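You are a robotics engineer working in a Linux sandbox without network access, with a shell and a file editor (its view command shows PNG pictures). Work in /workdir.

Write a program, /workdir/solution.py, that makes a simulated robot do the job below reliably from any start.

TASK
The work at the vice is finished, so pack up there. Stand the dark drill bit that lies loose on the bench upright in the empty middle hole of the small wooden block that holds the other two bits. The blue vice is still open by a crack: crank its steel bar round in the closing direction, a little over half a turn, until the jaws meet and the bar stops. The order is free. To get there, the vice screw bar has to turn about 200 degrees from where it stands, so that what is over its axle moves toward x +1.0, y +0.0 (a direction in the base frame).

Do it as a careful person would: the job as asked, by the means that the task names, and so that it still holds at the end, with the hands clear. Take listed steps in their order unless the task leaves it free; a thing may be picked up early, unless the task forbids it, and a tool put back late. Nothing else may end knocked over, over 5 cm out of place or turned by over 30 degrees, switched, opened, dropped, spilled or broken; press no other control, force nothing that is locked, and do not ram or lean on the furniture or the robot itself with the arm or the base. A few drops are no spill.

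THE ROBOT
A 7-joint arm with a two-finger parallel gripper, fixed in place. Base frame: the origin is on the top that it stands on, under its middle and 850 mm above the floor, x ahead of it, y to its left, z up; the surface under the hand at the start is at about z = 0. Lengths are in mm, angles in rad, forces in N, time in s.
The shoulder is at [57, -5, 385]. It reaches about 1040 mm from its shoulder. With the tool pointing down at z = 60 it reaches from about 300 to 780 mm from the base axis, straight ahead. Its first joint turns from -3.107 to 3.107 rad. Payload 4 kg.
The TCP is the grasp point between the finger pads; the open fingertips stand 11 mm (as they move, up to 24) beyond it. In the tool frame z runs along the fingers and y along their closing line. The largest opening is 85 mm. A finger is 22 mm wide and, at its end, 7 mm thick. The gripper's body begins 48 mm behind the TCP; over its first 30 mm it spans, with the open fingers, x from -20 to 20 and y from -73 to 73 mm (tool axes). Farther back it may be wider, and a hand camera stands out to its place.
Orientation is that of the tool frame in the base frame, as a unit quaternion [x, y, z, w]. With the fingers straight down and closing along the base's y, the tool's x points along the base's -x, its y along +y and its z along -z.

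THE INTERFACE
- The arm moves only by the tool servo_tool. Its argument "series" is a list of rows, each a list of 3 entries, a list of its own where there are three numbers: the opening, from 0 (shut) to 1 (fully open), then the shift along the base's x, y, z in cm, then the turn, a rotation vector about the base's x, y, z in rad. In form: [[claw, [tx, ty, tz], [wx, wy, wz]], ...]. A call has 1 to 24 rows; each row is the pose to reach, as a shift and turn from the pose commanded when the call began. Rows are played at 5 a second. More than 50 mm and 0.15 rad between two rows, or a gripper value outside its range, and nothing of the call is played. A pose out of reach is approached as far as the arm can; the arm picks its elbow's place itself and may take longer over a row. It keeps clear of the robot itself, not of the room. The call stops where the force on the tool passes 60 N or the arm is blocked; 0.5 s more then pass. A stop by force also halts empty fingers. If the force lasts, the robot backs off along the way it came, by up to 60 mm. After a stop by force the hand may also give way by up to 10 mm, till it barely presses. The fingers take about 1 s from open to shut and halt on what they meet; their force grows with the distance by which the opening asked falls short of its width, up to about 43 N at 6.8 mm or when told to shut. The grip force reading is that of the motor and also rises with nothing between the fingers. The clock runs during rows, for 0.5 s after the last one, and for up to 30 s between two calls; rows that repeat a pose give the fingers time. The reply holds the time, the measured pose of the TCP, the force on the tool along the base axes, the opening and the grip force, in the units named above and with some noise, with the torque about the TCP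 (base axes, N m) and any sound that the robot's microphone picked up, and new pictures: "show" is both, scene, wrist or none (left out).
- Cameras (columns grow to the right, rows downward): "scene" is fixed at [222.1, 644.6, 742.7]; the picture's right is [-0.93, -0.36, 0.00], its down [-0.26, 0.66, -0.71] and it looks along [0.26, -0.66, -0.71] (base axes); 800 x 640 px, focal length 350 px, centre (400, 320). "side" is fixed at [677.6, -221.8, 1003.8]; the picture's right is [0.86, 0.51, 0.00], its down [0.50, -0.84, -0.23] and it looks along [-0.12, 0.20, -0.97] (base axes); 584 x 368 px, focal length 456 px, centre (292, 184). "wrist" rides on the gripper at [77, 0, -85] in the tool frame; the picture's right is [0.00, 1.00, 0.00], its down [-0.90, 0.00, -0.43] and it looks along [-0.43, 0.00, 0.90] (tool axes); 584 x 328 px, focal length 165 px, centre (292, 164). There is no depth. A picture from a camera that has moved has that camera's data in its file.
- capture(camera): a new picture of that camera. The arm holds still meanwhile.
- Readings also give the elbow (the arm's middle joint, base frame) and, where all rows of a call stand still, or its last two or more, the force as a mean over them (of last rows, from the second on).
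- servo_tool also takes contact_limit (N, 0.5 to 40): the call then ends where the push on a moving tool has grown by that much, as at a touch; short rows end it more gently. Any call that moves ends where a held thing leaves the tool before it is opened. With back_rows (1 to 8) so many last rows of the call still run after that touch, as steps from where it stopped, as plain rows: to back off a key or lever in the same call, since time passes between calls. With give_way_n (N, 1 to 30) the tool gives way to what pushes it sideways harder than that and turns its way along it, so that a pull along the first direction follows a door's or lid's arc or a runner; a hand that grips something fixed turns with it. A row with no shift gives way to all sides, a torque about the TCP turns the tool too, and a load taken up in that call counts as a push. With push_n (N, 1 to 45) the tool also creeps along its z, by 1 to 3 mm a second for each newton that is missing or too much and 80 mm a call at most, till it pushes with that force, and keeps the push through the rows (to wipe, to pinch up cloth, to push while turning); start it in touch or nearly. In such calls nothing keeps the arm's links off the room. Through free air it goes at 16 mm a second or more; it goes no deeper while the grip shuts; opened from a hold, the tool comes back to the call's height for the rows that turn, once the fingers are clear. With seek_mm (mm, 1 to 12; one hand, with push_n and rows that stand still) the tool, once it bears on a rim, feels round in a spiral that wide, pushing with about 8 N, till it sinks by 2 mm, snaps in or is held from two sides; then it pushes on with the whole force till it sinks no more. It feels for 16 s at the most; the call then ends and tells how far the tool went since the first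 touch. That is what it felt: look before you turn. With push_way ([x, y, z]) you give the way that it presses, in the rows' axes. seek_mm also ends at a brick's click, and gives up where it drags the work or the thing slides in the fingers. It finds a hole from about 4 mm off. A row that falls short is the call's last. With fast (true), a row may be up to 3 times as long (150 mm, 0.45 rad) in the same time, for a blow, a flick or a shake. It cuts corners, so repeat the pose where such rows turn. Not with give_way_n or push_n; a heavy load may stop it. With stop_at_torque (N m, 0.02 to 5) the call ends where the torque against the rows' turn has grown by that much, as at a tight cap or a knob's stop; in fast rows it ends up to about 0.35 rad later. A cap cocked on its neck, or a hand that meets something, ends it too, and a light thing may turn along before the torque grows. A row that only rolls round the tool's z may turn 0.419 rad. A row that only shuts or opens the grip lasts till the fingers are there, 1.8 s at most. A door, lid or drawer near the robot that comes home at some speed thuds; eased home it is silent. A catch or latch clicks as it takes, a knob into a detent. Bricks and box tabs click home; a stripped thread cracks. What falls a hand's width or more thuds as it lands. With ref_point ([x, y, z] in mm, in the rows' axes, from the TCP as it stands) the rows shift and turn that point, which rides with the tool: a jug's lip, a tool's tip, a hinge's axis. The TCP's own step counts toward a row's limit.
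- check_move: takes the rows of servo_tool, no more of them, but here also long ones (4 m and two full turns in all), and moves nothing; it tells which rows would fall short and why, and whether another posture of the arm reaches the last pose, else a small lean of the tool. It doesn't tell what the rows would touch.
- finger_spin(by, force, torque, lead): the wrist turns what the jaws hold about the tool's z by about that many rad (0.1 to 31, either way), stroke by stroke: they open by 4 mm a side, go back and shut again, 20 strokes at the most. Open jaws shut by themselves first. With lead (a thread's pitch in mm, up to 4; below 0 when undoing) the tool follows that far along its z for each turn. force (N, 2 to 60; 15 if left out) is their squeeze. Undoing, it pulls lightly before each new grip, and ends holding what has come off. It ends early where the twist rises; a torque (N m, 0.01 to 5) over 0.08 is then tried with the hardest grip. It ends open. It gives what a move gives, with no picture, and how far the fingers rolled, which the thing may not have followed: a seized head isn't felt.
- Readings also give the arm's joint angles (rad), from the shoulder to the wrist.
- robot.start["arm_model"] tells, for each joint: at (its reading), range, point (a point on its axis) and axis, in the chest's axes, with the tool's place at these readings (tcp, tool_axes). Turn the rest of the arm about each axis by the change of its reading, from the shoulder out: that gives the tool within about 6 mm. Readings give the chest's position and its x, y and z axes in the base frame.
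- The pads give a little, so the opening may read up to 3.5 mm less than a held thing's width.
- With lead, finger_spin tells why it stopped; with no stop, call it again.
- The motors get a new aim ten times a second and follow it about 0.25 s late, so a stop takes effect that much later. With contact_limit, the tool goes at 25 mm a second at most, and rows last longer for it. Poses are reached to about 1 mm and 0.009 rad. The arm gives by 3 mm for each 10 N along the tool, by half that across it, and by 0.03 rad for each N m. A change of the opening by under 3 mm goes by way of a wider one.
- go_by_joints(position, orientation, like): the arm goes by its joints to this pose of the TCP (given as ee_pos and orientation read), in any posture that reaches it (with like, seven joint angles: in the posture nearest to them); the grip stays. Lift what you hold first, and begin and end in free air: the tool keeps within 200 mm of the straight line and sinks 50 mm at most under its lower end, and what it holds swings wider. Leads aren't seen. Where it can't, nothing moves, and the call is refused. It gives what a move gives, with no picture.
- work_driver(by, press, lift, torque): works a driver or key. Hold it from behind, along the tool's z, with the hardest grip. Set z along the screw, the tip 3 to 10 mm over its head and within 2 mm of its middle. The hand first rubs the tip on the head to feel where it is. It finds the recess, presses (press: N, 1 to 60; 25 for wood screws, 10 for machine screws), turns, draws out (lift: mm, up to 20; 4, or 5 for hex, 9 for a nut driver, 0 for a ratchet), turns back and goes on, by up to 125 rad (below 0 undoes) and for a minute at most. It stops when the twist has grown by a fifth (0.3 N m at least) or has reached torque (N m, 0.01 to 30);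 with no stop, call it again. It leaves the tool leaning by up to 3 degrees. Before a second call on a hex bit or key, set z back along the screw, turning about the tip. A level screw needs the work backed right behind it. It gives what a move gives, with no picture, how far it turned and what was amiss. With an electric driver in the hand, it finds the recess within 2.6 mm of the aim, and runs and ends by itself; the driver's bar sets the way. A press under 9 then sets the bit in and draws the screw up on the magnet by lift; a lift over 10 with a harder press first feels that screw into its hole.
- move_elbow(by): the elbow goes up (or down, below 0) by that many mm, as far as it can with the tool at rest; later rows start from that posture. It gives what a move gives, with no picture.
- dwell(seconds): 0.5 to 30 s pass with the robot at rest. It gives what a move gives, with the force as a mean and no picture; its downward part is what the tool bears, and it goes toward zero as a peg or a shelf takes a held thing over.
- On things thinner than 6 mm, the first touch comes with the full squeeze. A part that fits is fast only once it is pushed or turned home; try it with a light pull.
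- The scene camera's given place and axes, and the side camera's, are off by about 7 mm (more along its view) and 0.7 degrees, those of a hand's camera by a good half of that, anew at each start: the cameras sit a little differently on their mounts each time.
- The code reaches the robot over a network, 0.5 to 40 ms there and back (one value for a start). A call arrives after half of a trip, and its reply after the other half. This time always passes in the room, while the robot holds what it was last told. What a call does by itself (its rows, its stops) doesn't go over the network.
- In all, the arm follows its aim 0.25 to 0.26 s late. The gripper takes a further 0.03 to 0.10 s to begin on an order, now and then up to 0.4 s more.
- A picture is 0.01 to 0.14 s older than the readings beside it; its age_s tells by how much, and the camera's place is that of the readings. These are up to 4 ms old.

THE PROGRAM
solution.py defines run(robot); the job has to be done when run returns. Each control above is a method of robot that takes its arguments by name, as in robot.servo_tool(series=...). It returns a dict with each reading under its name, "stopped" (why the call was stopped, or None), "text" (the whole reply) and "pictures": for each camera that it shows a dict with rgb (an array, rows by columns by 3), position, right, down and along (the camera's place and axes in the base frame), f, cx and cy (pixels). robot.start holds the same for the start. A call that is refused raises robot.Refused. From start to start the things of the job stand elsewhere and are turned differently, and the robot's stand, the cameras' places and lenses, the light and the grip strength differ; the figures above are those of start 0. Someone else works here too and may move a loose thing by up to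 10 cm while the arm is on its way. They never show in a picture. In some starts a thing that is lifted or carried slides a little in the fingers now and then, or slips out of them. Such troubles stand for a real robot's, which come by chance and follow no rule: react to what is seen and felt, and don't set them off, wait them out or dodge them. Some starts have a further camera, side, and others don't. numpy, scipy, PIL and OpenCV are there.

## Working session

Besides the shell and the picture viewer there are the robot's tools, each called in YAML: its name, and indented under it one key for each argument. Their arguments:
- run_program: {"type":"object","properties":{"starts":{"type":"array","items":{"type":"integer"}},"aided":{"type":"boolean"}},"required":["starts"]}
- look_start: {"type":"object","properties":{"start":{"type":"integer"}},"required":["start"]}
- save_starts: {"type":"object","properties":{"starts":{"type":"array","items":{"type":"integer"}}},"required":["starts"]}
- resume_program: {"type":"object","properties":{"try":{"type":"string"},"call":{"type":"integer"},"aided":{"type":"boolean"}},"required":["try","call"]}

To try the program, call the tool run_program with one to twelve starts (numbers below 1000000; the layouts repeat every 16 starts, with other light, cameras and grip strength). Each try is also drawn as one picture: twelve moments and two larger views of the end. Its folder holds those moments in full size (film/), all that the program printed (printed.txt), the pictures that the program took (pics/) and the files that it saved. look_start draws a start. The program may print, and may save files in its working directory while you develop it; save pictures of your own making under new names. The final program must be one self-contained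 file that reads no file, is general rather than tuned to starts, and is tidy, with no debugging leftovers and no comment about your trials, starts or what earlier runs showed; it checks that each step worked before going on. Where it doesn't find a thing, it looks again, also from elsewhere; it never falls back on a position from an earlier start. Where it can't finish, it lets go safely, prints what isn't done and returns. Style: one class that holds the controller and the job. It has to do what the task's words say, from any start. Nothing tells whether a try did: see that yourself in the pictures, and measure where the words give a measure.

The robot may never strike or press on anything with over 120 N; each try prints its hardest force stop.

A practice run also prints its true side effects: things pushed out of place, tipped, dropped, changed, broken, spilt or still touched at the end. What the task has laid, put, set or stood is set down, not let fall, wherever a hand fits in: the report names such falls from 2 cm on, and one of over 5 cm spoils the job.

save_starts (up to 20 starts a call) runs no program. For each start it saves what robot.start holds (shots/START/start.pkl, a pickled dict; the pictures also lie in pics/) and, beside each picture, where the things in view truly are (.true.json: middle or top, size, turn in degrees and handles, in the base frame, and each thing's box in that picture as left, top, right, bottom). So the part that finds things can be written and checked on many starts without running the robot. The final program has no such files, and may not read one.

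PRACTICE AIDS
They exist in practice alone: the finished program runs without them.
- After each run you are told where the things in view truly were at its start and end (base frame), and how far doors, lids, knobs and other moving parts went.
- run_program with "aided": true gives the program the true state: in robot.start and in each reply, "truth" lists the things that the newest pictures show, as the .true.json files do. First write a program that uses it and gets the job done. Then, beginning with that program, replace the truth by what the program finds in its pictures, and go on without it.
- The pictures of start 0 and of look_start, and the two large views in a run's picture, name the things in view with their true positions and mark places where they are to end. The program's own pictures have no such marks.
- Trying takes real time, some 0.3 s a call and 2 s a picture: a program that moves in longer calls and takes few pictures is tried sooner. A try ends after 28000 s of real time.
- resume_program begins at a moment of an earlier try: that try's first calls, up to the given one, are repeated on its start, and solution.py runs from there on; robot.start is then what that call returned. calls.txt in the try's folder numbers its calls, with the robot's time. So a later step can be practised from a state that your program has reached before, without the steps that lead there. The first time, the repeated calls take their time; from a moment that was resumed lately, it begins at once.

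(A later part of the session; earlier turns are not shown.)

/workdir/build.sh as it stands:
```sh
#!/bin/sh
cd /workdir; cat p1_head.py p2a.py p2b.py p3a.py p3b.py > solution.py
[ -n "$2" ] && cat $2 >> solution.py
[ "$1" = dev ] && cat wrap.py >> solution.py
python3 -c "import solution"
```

```bash
cd /workdir && cat p3b.py; cat xbit.py wrap.py
```

```text
    # ------------------------------------------------------------ the vice

    def find_vice(self):
        """The bar's hub, plane and angle, sought at both ends of the blue body."""
        blue = find_blue(self.views)
        if blue is None:
            return None
        axle = np.cross(UP, CLOSING_WAY)
        for way in np.sign((blue - BENCH[0]) @ axle) * np.array([1.0, -1.0]):
            hub, views = at_height(blue, 45.0) + way * 145.0 * axle, []
            for _ in range(2):
                views += self.look_at_bar(hub, way)
                bars = find_rods(views, BAR, hub, 130.0)
                if not bars or bars[0].score < 0.3:
                    break
                hub = bars[0].centre
            else:
                bearing = bearing_of(CLOSING_WAY)
                if abs(bars[0].axis @ CLOSING_WAY) > 0.7:
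                    bearing = bearing_of(bars[0].axis * np.sign(bars[0].axis @ CLOSING_WAY))
                angle = np.degrees(np.arctan2(bars[0].axis[2], bars[0].axis @ direction(bearing)))
                return SimpleNamespace(hub=hub, bearing=bearing, side=way, angle=angle, turned=0.0)
        return None

    def look_at_bar(self, hub, side):
        offsets = [(110.0, 70.0 * side, 240.0), (50.0, 0.0, 240.0), (100.0, -110.0 * side, 210.0)]
        return self.look_at(hub, bearing_of(CLOSING_WAY) + 180.0, offsets)

    def ball_pose(self, angle):
        """The pose of the pads round the ball at this angle, leaning away from the vice's jaw."""
        vice = self.vice
        tilt = np.interp(angle, [60.0, 200.0, 235.0], [-32.0, -38.0, -45.0])
        return make_pose(vice.hub + BAR_ARM * direction(vice.bearing, angle), vice.bearing + 180.0, tilt)

    def ball_angle(self):
        arm = self.pose_of(BALL)[:3] - self.vice.hub
        return (np.degrees(np.arctan2(arm[2], arm @ direction(self.vice.bearing))) + 60.0) % 360.0 - 60.0

    def holds_ball(self):
        return abs(self.gap - BALL_WIDTH) < 2.0

    def crank(self):
        """Take a ball of the bar as far as the hand has room; gives the turn, and whether the bar stopped."""
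        start = LAST_ANGLE + 10.0 + (self.vice.angle - LAST_ANGLE - 10.0) % 180.0
        grip = self.ball_pose(start)
        self.set_gap(BALL_GAP)
        before = tcp_pose(grip, BALL + [0.0, 0.0, 50.0])
        if not (self.travel(raised(before, SAFE_HEIGHT - before[2])) and self.move(before)):
            raise Setback("the vice's bar is out of reach")
        try:
            if self.touch(grip, BALL, limit=6.0, step=6.0):
                raise Setback("something is in the way of the vice's bar")
            self.settle(grip, BALL)
            self.set_gap(BALL_WIDTH - 4.5)
            for _ in range(15):
                if self.ball_angle() < LAST_ANGLE + 2.0 or not self.holds_ball():
                    break
                if not self.turn_ball(25.0, limit=9.0) and not self.turn_ball(5.0, limit=7.0):
                    return start - self.ball_angle(), self.holds_ball()
            return start - self.ball_angle(), False
        finally:
            self.set_gap(BALL_GAP)
            self.move(self.pose_of(BALL), point=BALL + [0.0, 0.0, 50.0])
            self.rise(SAFE_HEIGHT)

    def turn_ball(self, by, limit):
        """One piece of the arc, easing off whatever force doesn't act along it; tells whether it went freely."""
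        self.hold_still(3)
        angle, force = self.ball_angle(), np.array(self.state["wrist_force"])
        along = direction(self.vice.bearing, angle - 90.0)
        shift = self.pose_of(BALL)[:3] - self.ball_pose(angle)[:3] + 0.15 * (force - along * (force @ along))
        angles = np.linspace(angle, max(angle - by, LAST_ANGLE), 9)[1:]
        arc = [tcp_pose(self.ball_pose(a) + np.r_[shift, 0.0, 0.0], BALL) for a in angles]
        return self.follow(np.array(arc), contact_limit=limit)

    def close_vice(self):
        """One stroke of the bar; tells whether the vice is shut after it."""
        self.vice = vice = self.vice or self.sight(self.find_vice)
        if vice is None:
            raise Setback("the vice's bar isn't to be seen")
        felt, stopped = self.crank()
        vice.hub, angle = refit_bar(self.look_at_bar(vice.hub, vice.side), vice)
        turn = (vice.angle - angle + 15.0) % 180.0 - 15.0
        vice.angle, vice.turned = angle, vice.turned + turn
        return stopped and abs(turn - felt) < 10.0 and vice.turned > CLOSING_TURN - 25.0

    # ------------------------------------------------------------ finding the bit

    def is_borne(self, rod):
        """Whether a bit could rest like this: borne on both sides of its middle, and not inside anything."""
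        points = rod.centre + np.outer(np.linspace(-0.5, 0.5, 21) * BIT_LENGTH, rod.axis)
        room = points[:, 2] - BIT_RADIUS - self.ground(points)
        return max(room[:12].min(), room[-12:].min()) < 9.0 and np.median(room) > -9.0 and points[:, 2].min() > -7.0

    def lying_bits(self, views, centre, reach):
        """Likely places of a bit that lies or leans, best first."""
        for view in views:
            cover(view, [self.block, self.offcut])
        rods = find_rods(views, BIT, at_height(centre, 10.0), reach, count=6)
        for rod in rods:
            rod.score -= 0.0 if self.is_borne(rod) else 0.12
        rods = [rod for rod in rods if rod.score > 0.3 and abs(pitch_of(rod.axis)) < 56.0]
        return sorted(rods, key=lambda rod: -rod.score)

    def upright_bit(self, views, centre, reach):
        """The likeliest place of a bit that stands on its end, other than the block's own two."""
        feet = level_grid(centre, reach, reach, 1.5).reshape(-1, 3)
        feet[:, 2] = self.ground(feet)
        guesses = np.c_[feet, np.zeros((len(feet), 2))] + [0.0, 0.0, BIT_LENGTH / 2.0, 0.0, 90.0]
        scores = rod_looks(views, BIT, guesses, np.linspace(-40.0, 40.0, 9)).mean(1) * (feet[:, 2] < 50.0)
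        guess = guesses[scores.argmax()]
        return SimpleNamespace(centre=guess[:3], axis=UP, guess=guess, score=scores.max())

    def examine_lying(self, guess):
        """The bit as close views from both sides of it show it, if it lies near a guess."""
        offsets = [(-30.0, 55.0, 200.0), (40.0, 0.0, 200.0), (-30.0, -55.0, 200.0)]
        for _ in range(3):
            heading = bearing_of(guess.axis)
            heading = min((heading, heading + 180.0), key=lambda h: abs(wrap(h - bearing_of(guess.centre) - 150.0)))
            views = self.look_at(guess.centre, heading, offsets)
            rods = self.lying_bits(views, guess.centre, 140.0)
            if not rods or rods[0].score < 0.4:
                return None
            near = np.linalg.norm(rods[0].centre - guess.centre) < 25.0 and abs(rods[0].axis @ guess.axis) > 0.85
            guess = rods[0]
            if near:
                return rested(tip_first(views, guess)) if guess.score > self.proof else None
        return None

    def examine_upright(self, guess):
        """The bit as low views from three sides show it, if it stands near a guess."""
        views = self.look_at(guess.centre, bearing_of(guess.centre) + 70.0,
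                             [(-90.0, 110.0, 150.0), (-140.0, 0.0, 150.0), (-90.0, -110.0, 150.0)])
        rod = fit_rod(views, BIT, self.upright_bit(views, guess.centre, 15.0).guess, 1.0)
        return SimpleNamespace(centre=rod.centre, axis=UP) if rod.score > 0.35 and abs(rod.axis[2]) > 0.98 else None

    def guesses(self):
        """Places of the loose bit: where it is expected, round about there, then anywhere on the bench."""
        if self.expected is None:
            yield from self.lying_bits(self.views, BENCH[0], BENCH[2])[:3]
        else:
            if self.expected.axis is not None:
                yield self.expected
            place = self.expected.centre
            offsets = [(0.0, 90.0, 270.0), (-110.0, 0.0, 270.0), (0.0, -90.0, 270.0), (70.0, 0.0, 270.0)]
            views = self.look_at(place, bearing_of(place) + 130.0, offsets)
            yield from self.lying_bits(views, place, 260.0)[:2]
            yield self.upright_bit(views, place, 75.0)
        for camera_poses in SURVEYS[::-1]:
            self.survey(camera_poses)
            yield from self.lying_bits(self.views, BENCH[0], BENCH[2])[:3]

    def find_bit(self):
        for guess in self.guesses():
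            self.set_gap(BIT_GAP)
            bit = self.examine_upright(guess) if guess.axis[2] == 1.0 else self.examine_lying(guess)
            if bit is not None:
                self.expected = bit
                return bit
        self.proof = max(self.proof - 0.04, 0.45)
        raise Setback("the loose bit isn't to be seen")

    # ------------------------------------------------------------ laying the bit ready

    def find_offcut(self):
        if self.offcut is not None:
            place = self.offcut.top
            views = self.look_at(place, bearing_of(place) + 120.0, [(-30.0, 60.0, 260.0), (-30.0, -60.0, 260.0)])
            self.offcut = find_box(views, OFFCUT, place, 260.0)
        return self.offcut

    def choose_rest(self, bit):
        """Where on an edge of the offcut the bit is to lie, and the way its tip is to point."""
        offcut, choices = self.offcut, []
        for bearing in (offcut.bearing + 90.0, offcut.bearing - 90.0):
            for along in (-45.0, 45.0):
                edge = offcut.top + direction(bearing) * OFFCUT[1] / 2.0 + along * direction(offcut.bearing)
                taking = make_pose(edge + 24.0 * direction(bearing) + 50.0 * UP, bearing, TAKING_TILT)
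                cost = max(self.overlap([taking], point=PADS) + 25.0, 0.0) + 0.1 * np.linalg.norm(edge - bit.centre)
                cost += 0.3 * max(220.0 - np.linalg.norm(taking[:3] + 100.0 * direction(bearing) - self.block.top), 0.0)
                centre = edge + (OVERHANG - BIT_LENGTH / 2.0) * direction(bearing) + BIT_RADIUS * UP
                choices.append((cost, centre, bearing))
        return min(choices, key=lambda choice: choice[0])[1:]

    def choose_pinch(self, bit):
        """The pose of the fingertips round the bit that has most room, with the bit across the fingers."""
        def room(pose, points):
            points = swept([tcp_pose(pose, TIPS)], points)
            return points[..., 2] - self.ground(points)

        choices = []
        pitch = pitch_of(bit.axis)
        tip_faces = level_grid(TIPS, 14.0, 16.0, 2.0).reshape(-1, 3)
        for way in (1, -1):
            heading = bearing_of(way * bit.axis)
            for along in (0.0, 15.0, -15.0, 30.0, -30.0):
                pose = make_pose(bit.centre + along * bit.axis, heading, way * np.clip(pitch, -40.0, 40.0))
                cost = np.maximum(-room(pose, hand_points(BIT_GAP + 6.0)) - 4.0, 0.0).sum() / 5.0
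                cost += abs(bit.axis[2]) * np.clip(10.0 - room(pose, tip_faces).min(), 0.0, 10.0)
                cost += 4.0 * sum(np.linalg.norm(pose[:3] - miss) < 10.0 for miss in self.misses)
                cost += 0.1 * abs(along - 10.0) + max(abs(pose[3] - bearing_of(pose) - 170.0) - 100.0, 0.0) / 4.0
                choices.append((cost, pose, way, along, way * pitch))
        return min(choices, key=lambda choice: choice[0])[1:]

    def make_room(self, pinch):
        """Come down on the bit's free side, and with the back of a finger ease away what stands on its other."""
        aside = direction(pinch[3] + 90.0)
        flank = np.outer(np.arange(6.0, 27.0, 4.0), aside)
        left, right = (self.ground(pinch[:3] + way * flank).mean() for way in (1, -1))
        free = np.r_[aside if left < right else -aside, 0.0, 0.0]
        for shift in (12.0, 24.0, -12.0):
            self.move(raised(self.pose_of(TIPS), 15.0), raised(pinch + shift * free, 55.0), point=TIPS)
            if not self.touch(raised(pinch + shift * free, 9.0), TIPS, limit=5.0, step=6.0):
                self.touch(raised(pinch - 3.0 * np.sign(shift) * free, 9.0), TIPS, limit=15.0)
                self.move(raised(pinch, 9.0), point=TIPS)
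                return

    def lay_ready(self, bit):
        """Pinch the bit from above and lay it on the offcut with its tip over the edge."""
        centre, bearing = self.choose_rest(bit)
        pinch, way, along, slope = self.choose_pinch(bit)
        laying = make_pose(centre + along * direction(bearing), bearing + 90.0 * (1 - way), pinch[4] - slope)
        if not self.travel(tcp_pose(raised(pinch, 55.0), TIPS)):
            raise Setback("the bit is out of reach")
        if self.touch(raised(pinch, 7.0), TIPS, limit=5.0, step=6.0):
            self.make_room(pinch)
            raise Setback("there was no room for the fingers round the bit")
        self.settle(raised(pinch, 7.0), TIPS)
        self.touch(raised(pinch, -7.0), TIPS, step=2.0)
        self.set_gap(0.0)
        if not self.holds_bit():
            self.misses.append(pinch[:3])
            raise Setback("the fingers missed the bit")
        held = self.axes.T @ (bit.centre + along * bit.axis - self.pos) * [0.0, 0.0, 1.0]
        load = [held + self.axes.T @ bit.axis * (s - along) for s in np.linspace(-55.0, 55.0, 12)]
        here = self.pose_of(held)
        z = max(here[2] + 15.0, CARRY_HEIGHT)
        z += max(self.overlap([raised(here, z - here[2]), raised(laying, z - laying[2])], load, held) + 10.0, 0.0)
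        self.move(raised(here, z - here[2]), raised(laying, z - laying[2]), raised(laying, 12.0), point=held, step=20.0)
        self.check_hold()
        self.touch(raised(laying, -4.0), held, step=2.0)
        self.set_gap(BIT_GAP)
        self.move(raised(self.pose_of(), 30.0))
        self.expected = SimpleNamespace(centre=centre, axis=direction(bearing))

    # ------------------------------------------------------------ standing the bit in its hole

    def choose_grip(self, bit):
        """The pose of the pads round the tip of a bit that stands upright or lies over the offcut's edge."""
        def cost(grip):
            cramped = max(self.overlap([grip], point=PADS) + 20.0, 0.0) + max(overreach(grip, PADS) + 15.0, 0.0)
            return cramped + 0.1 * abs(abs(grip[3] - bearing_of(grip) - 180.0) - 100.0)

        if bit.axis[2] == 1.0:
            place = bit.centre + (BIT_LENGTH / 2.0 - TIP_HOLD) * UP
            return min((make_pose(place, heading, TAKING_TILT + 90.0) for heading in range(0, 360, 20)), key=cost)
        hold = min(overhang(bit, self.offcut) - 22.0, TIP_HOLD)
        return make_pose(bit.centre + (BIT_LENGTH / 2.0 - hold) * bit.axis, bearing_of(bit.axis), TAKING_TILT)

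    def take_by_tip(self, bit):
        """Grip the bit's tip with the tilted hand, deep between the pads."""
        grip = self.choose_grip(bit)
        if not self.travel(tcp_pose(raised(grip, 45.0), PADS)):
            raise Setback("the bit's tip is out of reach")
        if self.touch(grip, PADS, limit=4.0, step=5.0):
            raise Setback("something is in the way of the bit's tip")
        self.settle(grip, PADS)
        self.set_gap(0.0)
        self.check_hold()
        self.foot = self.axes.T @ (bit.centre - bit.axis * BIT_LENGTH / 2.0 - self.pos) * [1.0, 0.0, 1.0]
        self.trail = [self.pose_of(self.foot)]

    def upright_tilt(self):
        x, _, z = self.foot - PADS
        return np.degrees(np.arctan2(x, z))

    def beside_hole(self, heading):
        """The pose of the foot just over the block's top, where it doesn't hide the middle hole."""
        aside = direction(heading + 90.0)
        place = self.block.top - 12.0 * aside * np.sign(aside @ direction(self.block.bearing)) + 15.0 * UP
        return np.r_[place, heading, self.upright_tilt()]

    def route_to(self, beside):
        """Poses of the foot that lead to the block's side, clear of its two bits."""
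        here, normal = self.pose_of(self.foot), direction(self.block.bearing + 90.0)
        before = np.r_[self.block.top + 45.0 * normal * np.sign((here[:3] - self.block.top) @ normal), beside[3:]]
        z = max(self.ground(np.linspace(here[:3], before[:3], 60)).max() + 15.0, CARRY_HEIGHT, here[2])
        low = max(self.ground(np.linspace(before[:3], beside[:3], 9)).max() + 15.0, CARRY_HEIGHT)
        return [raised(here, z - here[2]), np.r_[here[:2], z, beside[3:]], raised(before, z - before[2]),
                raised(before, min(low, z) - before[2])]

    def choose_heading(self):
        """A heading for the insertion that is within reach and doesn't lean the hand over the taller bit."""
        block, choices = self.block, []
        azimuth = bearing_of(block.top)
        for turn in np.r_[20.0:101.0:10.0, -20.0:-101.0:-10.0]:
            for heading in azimuth + (block.bearing + turn - azimuth) % 360.0 + np.array([-360.0, 0.0, 360.0]):
                seated = np.r_[block.top - HOLE_DEPTH * UP, heading, self.upright_tilt()]
                body = swept([tcp_pose(seated, self.foot)], hand_points(BIT_GAP))
                cost = max((height_under(self.terrain, body) - body[..., 2]).max() + 20.0, 0.0)
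                cost += 0.3 * abs(abs(turn) - 75.0) + 0.2 * abs(abs(heading - azimuth - 180.0) - 90.0)
                cost += 2.0 * max(overreach(seated, self.foot) + 15.0, 0.0) + 0.02 * abs(heading - self.heading)
                if abs(heading - azimuth - 180.0) < 230.0:
                    choices.append((cost, seated))
        for _, seated in sorted(choices, key=lambda choice: choice[0]):
            beside = self.beside_hole(seated[3])
            if self.reaches(*self.route_to(beside), beside, seated, point=self.foot):
                return seated[3]
        raise Setback("the bit block is out of reach")

    def carry(self, *goals):
        """Move the held bit's foot from goal to goal."""
        done = self.move(*goals, point=self.foot, step=25.0)
        self.check_hold()
        if not done:
            raise Setback("the way with the bit is blocked")

    def carry_on(self, *goals):
        """Carry the bit along a way that can be retraced."""
        for goal in goals:
            if np.abs(goal - self.trail[-1]).max() > 2.0:
                self.carry(goal)
                self.trail.append(goal)

    def bring_to_block(self):
        """Swing the bit upright and take it, low over the bench, to just beside the hole; gives that pose."""
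        lifted = raised(self.trail[0], CARRY_HEIGHT - self.trail[0][2])
        self.carry_on(lifted, np.r_[lifted[:4], self.upright_tilt()])
        beside = self.beside_hole(self.choose_heading())
        self.carry_on(*self.route_to(beside))
        blocked = any(self.touch(goal, self.foot, limit=4.0, step=5.0) for goal in (raised(beside, 25.0), beside))
        view = self.look()
        self.check_hold()
        block = fit_box([view], BLOCK, self.block.top, self.block.bearing)
        moved = np.linalg.norm(block.top - self.block.top) > 6.0
        if blocked or moved or block.score < 0.09 or fit_hole(view, block)[1] < 0.35:
            raise Setback("the bit block or the held bit isn't where it should be")
        self.trail.append(beside)
        return beside

    def aim_at_hole(self, beside):
        """Stand the bit on the block and see its foot and the hole together; gives the foot's pose in the mouth."""
        felt = self.touch(raised(beside, -25.0), self.foot, step=2.0)
        view = self.look()
        self.check_hold()
        if not felt:
            raise Setback("the block's top wasn't felt")
        foot = fit_foot(view, at_height(self.pose_of(self.foot), BLOCK[2]), self.pose_of(PADS)[:3])
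        self.foot = self.axes.T @ (foot - self.pos)
        self.block = fit_box([view], BLOCK, self.block.top, self.block.bearing, spread=2.0)
        self.block.top = fit_hole(view, self.block)[0]
        return np.r_[self.block.top, beside[3], self.upright_tilt()]

    def depth(self):
        return BLOCK[2] - self.pose_of(self.foot)[2]

    def probe(self, mouth):
        """Lower the foot lightly at one place, and tell whether it went down the hole."""
        self.carry(raised(self.pose_of(self.foot), self.depth() + 2.5), raised(mouth, 2.5))
        self.touch(raised(mouth, -6.0), self.foot, limit=2.0, step=1.5)
        for _ in range(3):
            if 3.0 < self.depth() < HOLE_DEPTH - 2.5:
                self.touch(raised(self.pose_of(self.foot), self.depth() - HOLE_DEPTH - 3.0), self.foot, limit=4.0)
        return self.depth() > HOLE_DEPTH / 2.0

    def insert(self):
        """Put the bit into the middle hole, down to its floor, and let go."""
        beside = self.bring_to_block()
        for _ in range(5):
            mouth = self.aim_at_hole(beside)
            if any(self.probe(mouth + [x, y, 0.0, 0.0, 0.0]) for x, y in PROBES):
                self.set_gap(BIT_GAP)
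                self.move(self.pose_of(PADS), point=PADS + [0.0, 0.0, 60.0], step=15.0)
                self.lose_track()
                return
            beside = self.beside_hole(beside[3])
            self.carry(raised(self.pose_of(self.foot), self.depth() + 5.0), beside)
        raise Setback("the bit doesn't go into the hole")

    def check_block(self):
        """Look at the block from close by; tells whether a bit stands in its middle hole."""
        if self.block is None:
            return None
        for _ in range(3):
            place = self.block.top
            views = self.look_at(place, bearing_of(place) + 170.0, [(50.0, 55.0, 250.0), (50.0, -55.0, 250.0)])
            if not self.note_block(views, place, 220.0):
                break
            if np.linalg.norm(self.block.top - place) < 15.0:
                return all(hole_filled(view, self.block) for view in views)
        return None

    def stand_bit(self):
        """One step toward the bit standing in its hole; tells whether it stands there."""
        self.set_gap(BIT_GAP)
        stands = self.sight(self.check_block)
        if stands is None:
            raise Setback("the bit block isn't to be seen")
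        if not stands:
            if self.sight(self.find_offcut) is None:
                raise Setback("there is nothing to lay the bit on")
            bit = self.find_bit()
            if 28.0 < overhang(bit, self.offcut) < 46.0:
                bit.centre[2] = OFFCUT[2] + BIT_RADIUS
            elif bit.axis[2] < 1.0:
                self.lay_ready(bit)
                return False
            self.take_by_tip(bit)
            self.insert()
            stands = self.check_block()
        return bool(stands)

    # ------------------------------------------------------------ the whole job

    def let_go(self):
        """Set the bit down if it is still held, back along its way if that is known, and lift the hand clear."""
        if self.holds_bit() and self.foot is not None:
            self.move(raised(self.pose_of(self.foot), max(self.depth() + 5.0, 12.0)), point=self.foot)
            for pose in self.trail[:0:-1]:
                self.move(pose, point=self.foot, step=25.0)
            self.touch(raised(self.trail[0], -3.0), self.foot)
            self.lose_track()
        elif self.holds_bit():
            self.touch(raised(self.pose_of(TIPS), -self.pose_of(TIPS)[2] - 3.0), TIPS, step=5.0)
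            self.lose_track()
        if self.gap < BIT_GAP - 2.0:
            self.set_gap(BIT_GAP)
        self.rise(SAFE_HEIGHT)

    def persist(self, step, seconds):
        """Repeat a step, for some time at most, until it tells that its part of the job is done."""
        deadline, setbacks = self.state["t"] + seconds, 0
        while self.state["t"] < deadline and setbacks < 20:
            try:
                self.let_go()
                if self.terrain is None:
                    self.survey(SURVEYS[setbacks % 2])
                if step():
                    return True
            except (Setback, self.robot.Refused) as trouble:
                print(f"Trying again: {trouble}.")
                setbacks += 1
        return False

    def run(self):
        shut = self.persist(self.close_vice, VICE_PATIENCE)
        stands = self.persist(self.stand_bit, BIT_PATIENCE)
        with suppress(self.robot.Refused):
            self.let_go()
        print("The vice is shut." if shut else "Not done: the vice isn't shut.")
        print("The bit stands in its hole." if stands else "Not done: the bit doesn't stand in its hole.")


def run(robot):
    PackUp(robot).run()

PackUp.close_vice = lambda self: True
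_lay = PackUp.lay_ready
_count = [0]
def _lay2(self, bit):
    _count[0] += 1
    if _count[0] > 2: raise SystemError('enough')
    return _lay(self, bit)
PackUp.lay_ready = _lay2


# ======== dev wrapper
import pickle as _pickle, traceback as _tb, time as _time
def _pack(r):
    r=dict(r)
    if r.get('pictures'):
        r['pictures']={k:dict(p,rgb=cv2.imencode('.png',np.asarray(p['rgb']))[1]) for k,p in r['pictures'].items() if k=='wrist'}
    return r
class _Logged:
    def __init__(s,robot):
        s.robot=robot; s.start=robot.start; s.Refused=robot.Refused; s.log=[('start',{},_pack(robot.start))]
    def __getattr__(s,name):
        def call(**kw):
            try: r=getattr(s.robot,name)(**kw)
            except s.Refused as e:
                s.log.append((name,kw,{'refused':str(e)})); note('REFUSED',name,str(e)[:200]); raise
            s.log.append((name,kw,_pack(r))); return r
        return call
_notes=[]
def note(*a): _notes.append(' '.join(str(np.round(x,2)) if isinstance(x,(np.ndarray,float)) else str(x) for x in a))
def _short(x):
    if isinstance(x,SimpleNamespace): return '{'+' '.join(f'{k}={_short(v)}' for k,v in vars(x).items() if k in('top','bearing','score','centre','axis','hub','angle','turned'))+'}'
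    if isinstance(x,(list,tuple)): return '['+' '.join(_short(v) for v in x[:4])+']'
    if isinstance(x,np.ndarray): return '('+','.join('%.1f'%v if abs(v)>1 else '%.2f'%v for v in x.ravel()[:6])+')'
    if isinstance(x,(float,np.floating)): return '%.2f'%x
    return str(x)
_job=[None]
def _truth(j):
    t=j.state.get('truth') or []
    return ' '.join(f"T:{x['centre']} {x['yaw']} {x['tilt']}" if 'bit' in x['name'] else f"V:{x['now']}" for x in t if x['name'] in('medium drill bit','vice screw bar'))
def _trace(f,name):
    def g(*a,**k):
        if a and isinstance(a[0],PackUp): _job[0]=a[0]
        try: r=f(*a,**k); return r
        except Exception as e: r='!'+repr(e)[:80]; raise
        except BaseException: r='END'; raise
        finally:
            j=_job[0]; s=j.state if j else {}
            extra=f" | p{_short(j.pose_of())} g{s['finger_gap']} F{s['wrist_force']} q6={s['joint angles'][5]:.1f} {(s.get('stopped') or '')[:30]} {_truth(j)}" if a and isinstance(a[0],PackUp) else ''
            note(f"#{len(j.robot.log)-1 if j and hasattr(j.robot,'log') and isinstance(j.robot,_Logged) else ''}",name,_short(r),extra)
    return g
for _n in 'unwind find_vice turn_ball crank close_vice lying_bits upright_bit examine_lying examine_upright choose_grip choose_rest choose_pinch make_room lay_ready take_by_tip choose_heading bring_to_block find_block_again aim_at_hole probe insert check_block let_go touch survey'.split():
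    if hasattr(PackUp,_n): setattr(PackUp,_n,_trace(getattr(PackUp,_n),_n))
for _n in 'refit_bar fit_hole fit_foot overhang hole_filled standing_looks find_box calibrate'.split(): globals()[_n]=_trace(globals()[_n],_n)
_run=run
VICE_PATIENCE,BIT_PATIENCE=200.,950.
def run(robot):
    r=_Logged(robot)
    try: _run(r)
    except Exception: print(_tb.format_exc()[-700:])
    finally:
        _pickle.dump(r.log,open('log.pkl','wb')); open('notes.txt','w').write('\n'.join(_notes)+'\n')
```

```bash
cd /workdir && ls runs/024_start65/pics/*.png | tail -22; cat mont.py crop.py; ls runs/024_start65/film; cat ttip3.py; cat mktip.py
```

```text
runs/024_start65/pics/342_wrist.png
runs/024_start65/pics/347_wrist.png
runs/024_start65/pics/352_wrist.png
runs/024_start65/pics/356_wrist.png
runs/024_start65/pics/380_wrist.png
runs/024_start65/pics/386_wrist.png
runs/024_start65/pics/390_wrist.png
runs/024_start65/pics/395_wrist.png
runs/024_start65/pics/400_wrist.png
runs/024_start65/pics/404_wrist.png
runs/024_start65/pics/408_wrist.png
runs/024_start65/pics/429_wrist.png
runs/024_start65/pics/433_wrist.png
runs/024_start65/pics/438_wrist.png
runs/024_start65/pics/443_wrist.png
runs/024_start65/pics/448_wrist.png
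runs/024_start65/pics/452_wrist.png
runs/024_start65/pics/456_wrist.png
runs/024_start65/pics/474_wrist.png
runs/024_start65/pics/477_wrist.png
runs/024_start65/pics/491_wrist.png
runs/024_start65/pics/495_wrist.png
import sys,cv2,numpy as np
def mont(imgs,cols,out,scale=1):
    h=max(i.shape[0] for i in imgs); w=max(i.shape[1] for i in imgs)
    rows=(len(imgs)+cols-1)//cols
    M=np.zeros((rows*h,cols*w,3),np.uint8)
    for k,i in enumerate(imgs):
        M[k//cols*h:k//cols*h+i.shape[0],k%cols*w:k%cols*w+i.shape[1]]=i
    if scale!=1: M=cv2.resize(M,None,fx=scale,fy=scale,interpolation=cv2.INTER_CUBIC if scale>1 else cv2.INTER_AREA)
    cv2.imwrite(out,M)
if __name__=='__main__':
    mont([cv2.imread(f) for f in sys.argv[4:]],int(sys.argv[2]),sys.argv[1],float(sys.argv[3]))
import cv2,sys
from mont import mont
# out cols scale gamma file:x0,y0,x1,y1 ...
ims=[]
for a in sys.argv[5:]:
    f,b=a.split(':'); x0,y0,x1,y1=map(int,b.split(','))
    im=cv2.imread(f)[y0:y1,x0:x1]
    ims.append((255*(im/255.)**float(sys.argv[4])).astype('uint8'))
mont(ims,int(sys.argv[2]),sys.argv[1],float(sys.argv[3]))
00_0s.png
01_25s.png
02_53s.png
03_80s.png
04_105s.png
05_131s.png
06_166s.png
07_207s.png
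08_257s.png
09_318s.png
10_394s.png
11_485s.png
from ttip import *
from PIL import Image,ImageDraw
import sys
def new(e,P=20.,lo=-17,H=43,step=True,rows=slice(3,-3)):
    k=np.abs(along)<H; s=along[k]; f=[]
    for way in(1,-1):
        m=1.*(way*s>lo); tot=1e-9
        for c in e['cuts']:
            c=c[6:-6:2][:,k]
            if not (c[...,1]>.99).all(): continue
            g=c[...,0]
            B=np.c_[np.ones(len(s)),g[0],g[-1],s*s>(lo*lo)*1e9,(s>lo)*step,(s>-lo)*step]
            B=np.c_[B,m*np.cos(2*np.pi*s/P),m*np.sin(2*np.pi*s/P)]
            y=g[rows].T
            r0=y-B[:,:-2]@np.linalg.lstsq(B[:,:-2],y,rcond=None)[0]; r1=y-B@np.linalg.lstsq(B,y,rcond=None)[0]
            tot+=(r0**2).sum()-(r1**2).sum()
        f.append(tot)
    return np.log(f[0]/f[1])
def outer(e,P=20.,lo=19,hi=44):
    f=[]
    for way in(1,-1):
        k=(way*along>lo)&(way*along<hi); s=along[k]; tot=1e-9
        for c in e['cuts']:
            c=c[6:-6:2][:,k]
            if not (c[...,1]>.99).all(): continue
            g=c[...,0]
            Q=np.linalg.qr(np.c_[np.ones(len(s)),s,g[0]+g[-1],np.cos(2*np.pi*s/P),np.sin(2*np.pi*s/P)])[0]
            tot+=((g[3:-3]@Q[:,-2:])**2).sum()
        f.append(tot)
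    return np.log(f[0]/f[1])
o=np.array([old(e) for e in E])
V={'whole':[new(e) for e in E],'whole18':[new(e,P=18.5) for e in E],'nostep':[new(e,step=False) for e in E],'outer':[outer(e) for e in E],'outer18':[outer(e,P=18.5) for e in E]}
V={k:np.array(v) for k,v in V.items()}
vote=np.sign(sum(v/np.median(np.abs(v)) for v in V.values()))
for k,v in dict(V,old=o).items(): z=np.sort(v*vote/np.median(np.abs(v))); print(k,z[:14].round(2))
n=V[sys.argv[1]] if len(sys.argv)>1 else V['whole']
D=sorted(range(len(E)),key=lambda i:n[i]*vote[i])[:12]
M=Image.new('RGB',(3*370,4*130))
for j,i in enumerate(D):
    e=E[i]; im=np.vstack([(255*(x[4:-4]/255.)**.7).astype('u1') for x in e['rgb']])
    if vote[i]<0: im=im[:,::-1]
    im=Image.fromarray(np.ascontiguousarray(im)).resize((361,126),Image.BICUBIC); ImageDraw.Draw(im).text((2,0),f"{e['run'][:3]}_{e['run'][9:]} {e['n']} {n[i]*vote[i]:.2f}",fill='cyan'); M.paste(im,(j%3*370,j//3*130))
M.save('v/tips.png')
import json,glob,sys,pickle,numpy as np,keep_025 as S
from PIL import Image
from multiprocessing import Pool
num=lambda f:int(f.split('/')[-1].split('_')[0])
def pic(f):
    d=json.load(open(f[:-3]+'json')); d['rgb']=np.array(Image.open(f).convert('RGB')); return d
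def one(R):
    fs=sorted(glob.glob(R+'/pics/*_wrist.png'),key=num)[1:]
    if len(fs)<15: return []
    m=S.calibrate([S.make_view(pic(f),85,np.zeros(6)) for f in fs[:9]],S.BENCH)
    vs=[(num(f),S.SimpleNamespace(f=f,pos=np.array(json.load(open(f[:-3]+'json'))['position']))) for f in fs[9:]]; out=[]
    for i,(n,v) in enumerate(vs[:-3]):
        trio=[w for _,w in vs[i:i+3]]; nx=vs[i+3][0]
        c=np.mean([w.pos for w in trio],0)
        if nx-vs[i+2][0]>9 and all(185<w.pos[2]<275 and np.linalg.norm(w.pos-c)<75 for w in trio) and c[1]<120:
            trio=[S.make_view(pic(w.f),16,m) for w in trio]
            r=S.find_rods(trio,S.BIT,S.at_height(c,10),100.,count=3)
            if r and r[0].score>0.55:
                g=r[0].guess; along=np.arange(-60,60.1,.5); across=np.arange(-9,9.1,.5)
                cuts=np.array([S.cuts_across(w,g[None],along,across)[:,0] for w in trio])
                ax=S.direction(g[3],g[4]); pts=g[:3]+along[:,None]*ax
                rgb=np.array([[S.sample(w,(pts+S.unit(np.cross(ax,g[:3]-w.pos))*o)[None],w.rgb)[0] for o in across] for w in trio])
                old=S.tip_first(trio,r[0]).axis@ax>0
                out.append(dict(run=R[5:],n=n,guess=g,cuts=cuts[...,[S.GREY,S.CLEAR]].astype('f4'),rgb=rgb.astype('u1'),old=old))
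    return out
if __name__=='__main__':
    Rs=[r for k in('017','018','019','020','021','023','024','025','026') for r in sorted(glob.glob(f'runs/{k}_*'))]
    E=sum(map(one,Rs),[])
    pickle.dump(E,open('tips.pkl','wb')); print(len(E))
```

```bash
cd /workdir && P=runs/024_start65/pics; python3 mont.py v/m65.png 2 1.3 $P/404_wrist.png $P/452_wrist.png $P/477_wrist.png $P/491_wrist.png
```

```text
(no output)
```

View /workdir/v/m65.png

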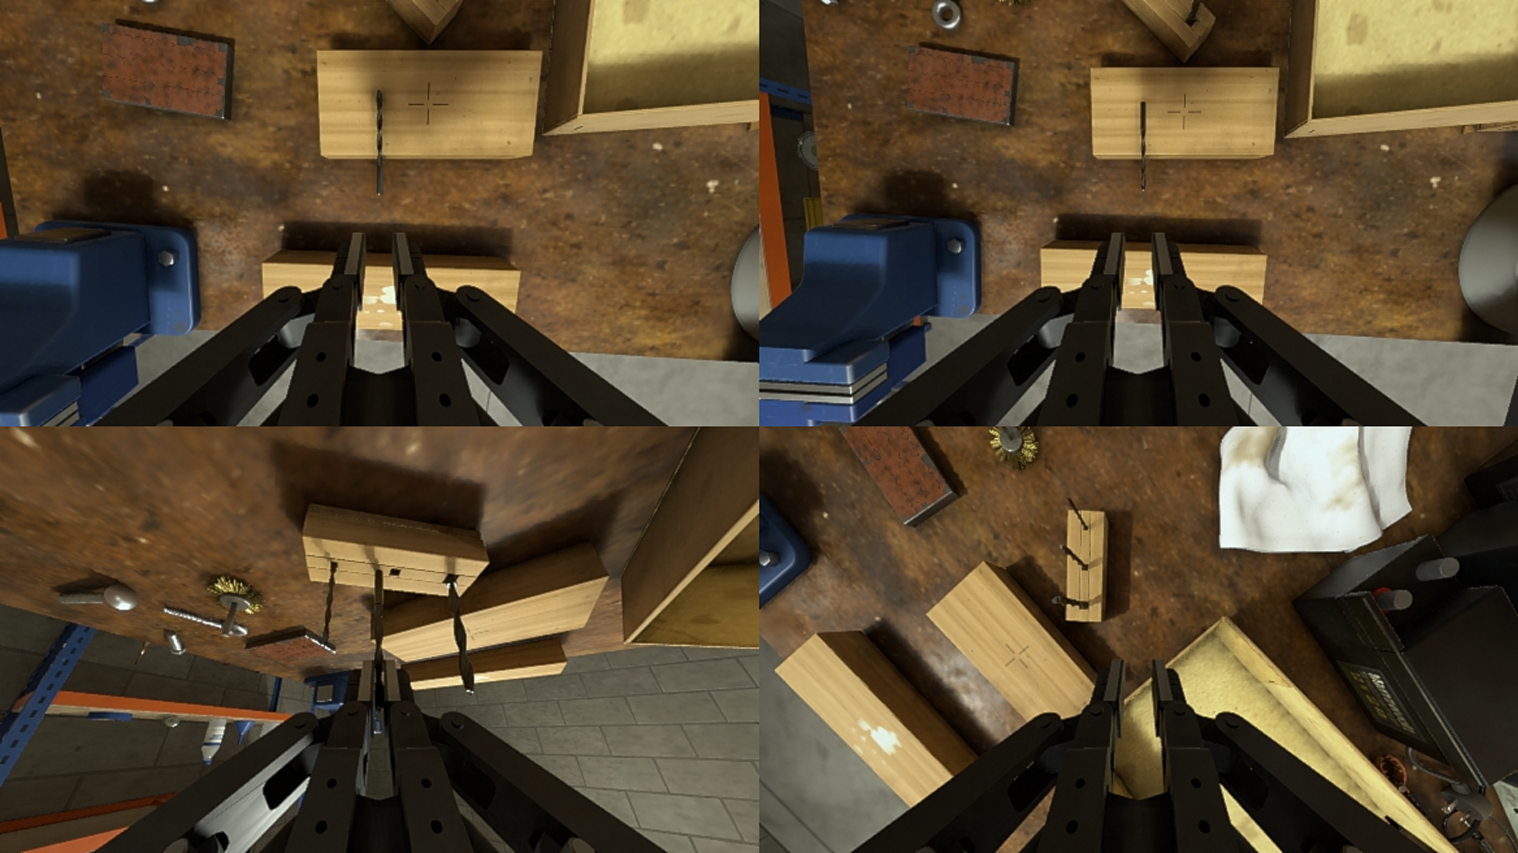

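```bash
cd /workdir && sed -i 's/_count\[0\] > 2/_count[0] > 4/' xbit.py && ./build.sh dev xbit.py && tail -5 solution.py
```

```text
    r=_Logged(robot)
    try: _run(r)
    except Exception: print(_tb.format_exc()[-700:])
    finally:
        _pickle.dump(r.log,open('log.pkl','wb')); open('notes.txt','w').write('\n'.join(_notes)+'\n')
```

resume_program:
  try: "025_start73"
  call: 243
  aided: true

```text
start 73: the program ran to its end; ended at 495 s after 189 calls; force stops 0; side effects: none; picture: runs/027_start73/film.png
truly, at the start (base frame, mm): medium drill bit middle [601.0, -28.0, 3.0], turned 180.0 degrees; bit block slot top [445.0, -325.0, 7.0], turned 163.0 degrees; vice screw bar middle [780.0, 198.0, 46.0], turned to 200.0 degrees (shut 0.0, open 200.0); timber batten middle [470.0, 50.0, 20.0], turned -178.0 degrees; vice jaw middle [780.0, 124.0, 70.0], slid to 3.3 (shut 0.0, open 80.0); marked pine block middle [450.0, -140.0, 18.0], turned -176.0 degrees
truly, at the end (base frame, mm): medium drill bit middle [446.0, -325.0, 55.0], turned -59.0 degrees; bit block slot top [446.0, -325.0, 7.0], turned 163.0 degrees; vice screw bar middle [780.0, 195.0, 46.0], turned to -0.0 degrees (shut 0.0, open 200.0); thick drill bit middle [406.0, -313.0, 61.0], turned 163.0 degrees; marked pine block middle [450.0, -140.0, 18.0], turned -176.0 degrees; thin drill bit middle [486.0, -337.0, 49.0], turned 163.0 degrees; drill bit block middle [446.0, -325.0, 15.0], turned 163.0 degrees; cardboard box lid middle [215.0, -248.0, 76.0], turned -175.0 degrees; wire wheel middle [650.0, -280.0, 25.0], turned -180.0 degrees; timber batten middle [470.0, 50.0, 20.0], turned -178.0 degrees; rusty steel plate middle [710.0, -160.0, 6.0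], turned 175.0 degrees; eye bolt middle [735.0, -265.0, 4.0], turned -75.0 degrees; white rag middle [436.0, -551.0, 22.0], its own corners [[548.0, -547.0, 3.0], [453.0, -629.0, 4.0], [314.0, -618.0, 3.0], [401.0, -438.0, 3.0]], 31% lying open; sealed battery middle [197.0, -492.0, 48.0], turned -179.0 degrees; drill plug middle [42.0, -193.0, 21.0], turned 32.0 degrees; drill chuck middle [40.0, -254.0, 36.0], turned to 0.0 degrees (shut 0.0, open 360.0)
truly, parts that move: vice screw bar turns from 0 (shut) to 200 (open) degrees: 200 at the start, -0 to 200 on the way, -0 at the end; vice jaw slides from 0 (shut) to 80 (open) mm: 3.3 at the start, -0 to 3.3 on the way, -0 at the end; drill chuck turns from 0 (shut) to 360 (open) degrees: 0 at the start, 0 to 0 on the way, 0 at the end; cream charger black clamp lever turns from 0 (shut) to 28 (open) degrees: -0 at the start, -0 to -0 on the way, -0 at the end
Trying again: the bit isn't in the fingers.
The vice is shut.
The bit stands in its hole.
```

```bash
cd /workdir && cat sn.py; python3 sn.py 027_start73 0 200 examine_lying,choose_pinch,lay_ready,take_by_tip,probe,insert,make_room,overhang | cut -c1-230
```

```text
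import sys,re,glob
f=sorted(glob.glob(f'runs/{sys.argv[1]}'))[-1]+'/notes.txt'
a=int(sys.argv[2]) if len(sys.argv)>2 else 0; b=int(sys.argv[3]) if len(sys.argv)>3 else 10**9
only=(sys.argv[4] if len(sys.argv)>4 else 'examine_lying,examine_upright,lay_ready,take_by_tip,insert,make_room,find_block_again,survey').split(',')
def r0(m): return str(round(float(m[0]))) if abs(float(m[0]))>1.5 else m[0]
for l in open(f):
    m=re.match(r'#(\d+) (\w+)',l)
    if m: cur=int(m[1])
    if not a<=cur<=b or (m and m[2] not in only and only!=['all']): continue
    l=re.sub(r' V:\S+','',l) if not m or m[2] not in('turn_ball','crank','close_vice') else l
    l=re.sub(r' F\[.*?\]','',l) if not m or m[2] not in('turn_ball','touch') else l
    if m and m[2] in('examine_lying','examine_upright','lying_bits','choose_pinch'): l=re.sub(r'\| p.*?q6=\S+','',l)
    l=re.sub(r'stopped in row (\d+): the (\w+) \w* ?\w*',r'sr\1\2',l).replace('Setback','').replace("the bit isn't in the fingers",'lost').replace('centre=','').replace('axis=','').replace('score=','')
    l=re.sub(r'-?\d+\.\d+',r0,l); l=re.sub(r' +',' ',l)
    print(l.rstrip()[:190])
#54 examine_lying {(478,-77,29) (0.23,0.80,-0.56) 0.84} T:[479, -76, 27] -168 123
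#54 overhang 0.00
#54 choose_pinch [(482,-65,21,74,-34) 1 15 -34] T:[479, -76, 27] -168 123
#65 lay_ready None | p(492,-88,90,94,0.16) g16 q6=0.5 T:[493, -105, 38] -176 90
#96 examine_lying {(492,-107,34) (-0.09,1.00,0.00) 0.82} T:[493, -105, 38] -176 90
#96 overhang 32
#96 overhang 32
#102 take_by_tip None | p(489,-62,45,95,-50) g6 q6=0.6 T:[493, -105, 38] -175 90
#104 insert !("lost") | p(488,-69,91,95,-35) g0.0 q6=0.4 sr4held:[491, -104, 38] -175 90
#154 examine_lying {(491,-105,35) (-0.10,0.99,0.00) 0.82} T:[491, -104, 38] -175 90
#154 overhang 33
#154 overhang 33
#160 take_by_tip None | p(486,-62,45,96,-50) g6 q6=0.5 T:[490, -104, 38] -174 91
#176 probe True | p(450,-320,99,233,39) g6 q6=1.2 sr6force:[446, -326, 55] -59 1
#178 insert None | p(473,-288,147,233,39) g16 q6=1.3 T:[446, -325, 55] -59 0
```

```bash
cd /workdir && ./build.sh && awk 'length>120{print FILENAME": "FNR}' solution.py; python3 -m pyflakes solution.py 2>&1 | head; cp solution.py keep_028.py; diff keep_025.py keep_028.py | head -80; tail -3 solution.py
```

```text
python3.13: No module named pyflakes
40c40
< BIT_LENGTH, BIT_RADIUS = 94.0, 3.0
---
> BIT_LENGTH, BIT_RADIUS, SHANK_LENGTH, FLUTE_PITCH = 94.0, 3.0, 30.0, 19.0
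494,496c494,498
<     """The bit with its axis from the plain shank to the fluted tip."""
<     along = np.arange(-60.0, 60.1, 0.5)
<     ripple = np.zeros(len(along))
---
>     """The bit with its axis from the plain shank to the tip: the way round that its wavy flutes fit best."""
>     along = np.arange(-43.0, 43.1, 0.5)
>     wave = direction(360.0 * along / FLUTE_PITCH)[:, :2]
>     fluted = [way * along > SHANK_LENGTH - BIT_LENGTH / 2.0 for way in (1, -1)]
>     fits = np.zeros(2)
500,504c502,507
<             shades = ((cuts[0] + cuts[-1]) / 2.0 - cuts[3:-3])[..., GREY]
<             waves = ndimage.gaussian_filter1d(shades, 3.0) - ndimage.gaussian_filter1d(shades, 12.0)
<             ripple += (waves ** 2).sum(0)
<     behind, ahead = (ripple[np.abs(along - way * 27.0) < 9.0].mean() for way in (-1, 1))
<     return SimpleNamespace(centre=bit.centre, axis=bit.axis if ahead > behind else -bit.axis, score=bit.score)
---
>             grey = cuts[..., GREY]
>             backdrop = np.column_stack([np.ones(len(along)), grey[0], grey[-1], *fluted])
>             for k, part in enumerate(fluted):
>                 ripples = np.linalg.qr(np.c_[backdrop, part[:, None] * wave])[0][:, -2:]
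>                 fits[k] += np.square(grey[3:-3] @ ripples).sum()
>     return SimpleNamespace(centre=bit.centre, axis=bit.axis if fits[0] > fits[1] else -bit.axis, score=bit.score)
623a627
>         self.misses = []        # places where a pinch came up empty
991a996,999
>         def room(pose, points):
>             points = swept([tcp_pose(pose, TIPS)], points)
>             return points[..., 2] - self.ground(points)
> 
993a1002
>         tip_faces = level_grid(TIPS, 14.0, 16.0, 2.0).reshape(-1, 3)
998,1000c1007,1010
<                 points = swept([tcp_pose(pose, TIPS)], hand_points(BIT_GAP + 6.0))
<                 cost = np.maximum(self.ground(points) - points[..., 2] - 4.0, 0.0).sum() / 5.0 + 0.1 * abs(along - 10.0)
<                 cost += max(abs(pose[3] - bearing_of(pose) - 170.0) - 100.0, 0.0) / 4.0
---
>                 cost = np.maximum(-room(pose, hand_points(BIT_GAP + 6.0)) - 4.0, 0.0).sum() / 5.0
>                 cost += abs(bit.axis[2]) * np.clip(10.0 - room(pose, tip_faces).min(), 0.0, 10.0)
>                 cost += 4.0 * sum(np.linalg.norm(pose[:3] - miss) < 10.0 for miss in self.misses)
>                 cost += 0.1 * abs(along - 10.0) + max(abs(pose[3] - bearing_of(pose) - 170.0) - 100.0, 0.0) / 4.0
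1030c1040,1042
<         self.check_hold()
---
>         if not self.holds_bit():
>             self.misses.append(pinch[:3])
>             raise Setback("the fingers missed the bit")

def run(robot):
    PackUp(robot).run()
```

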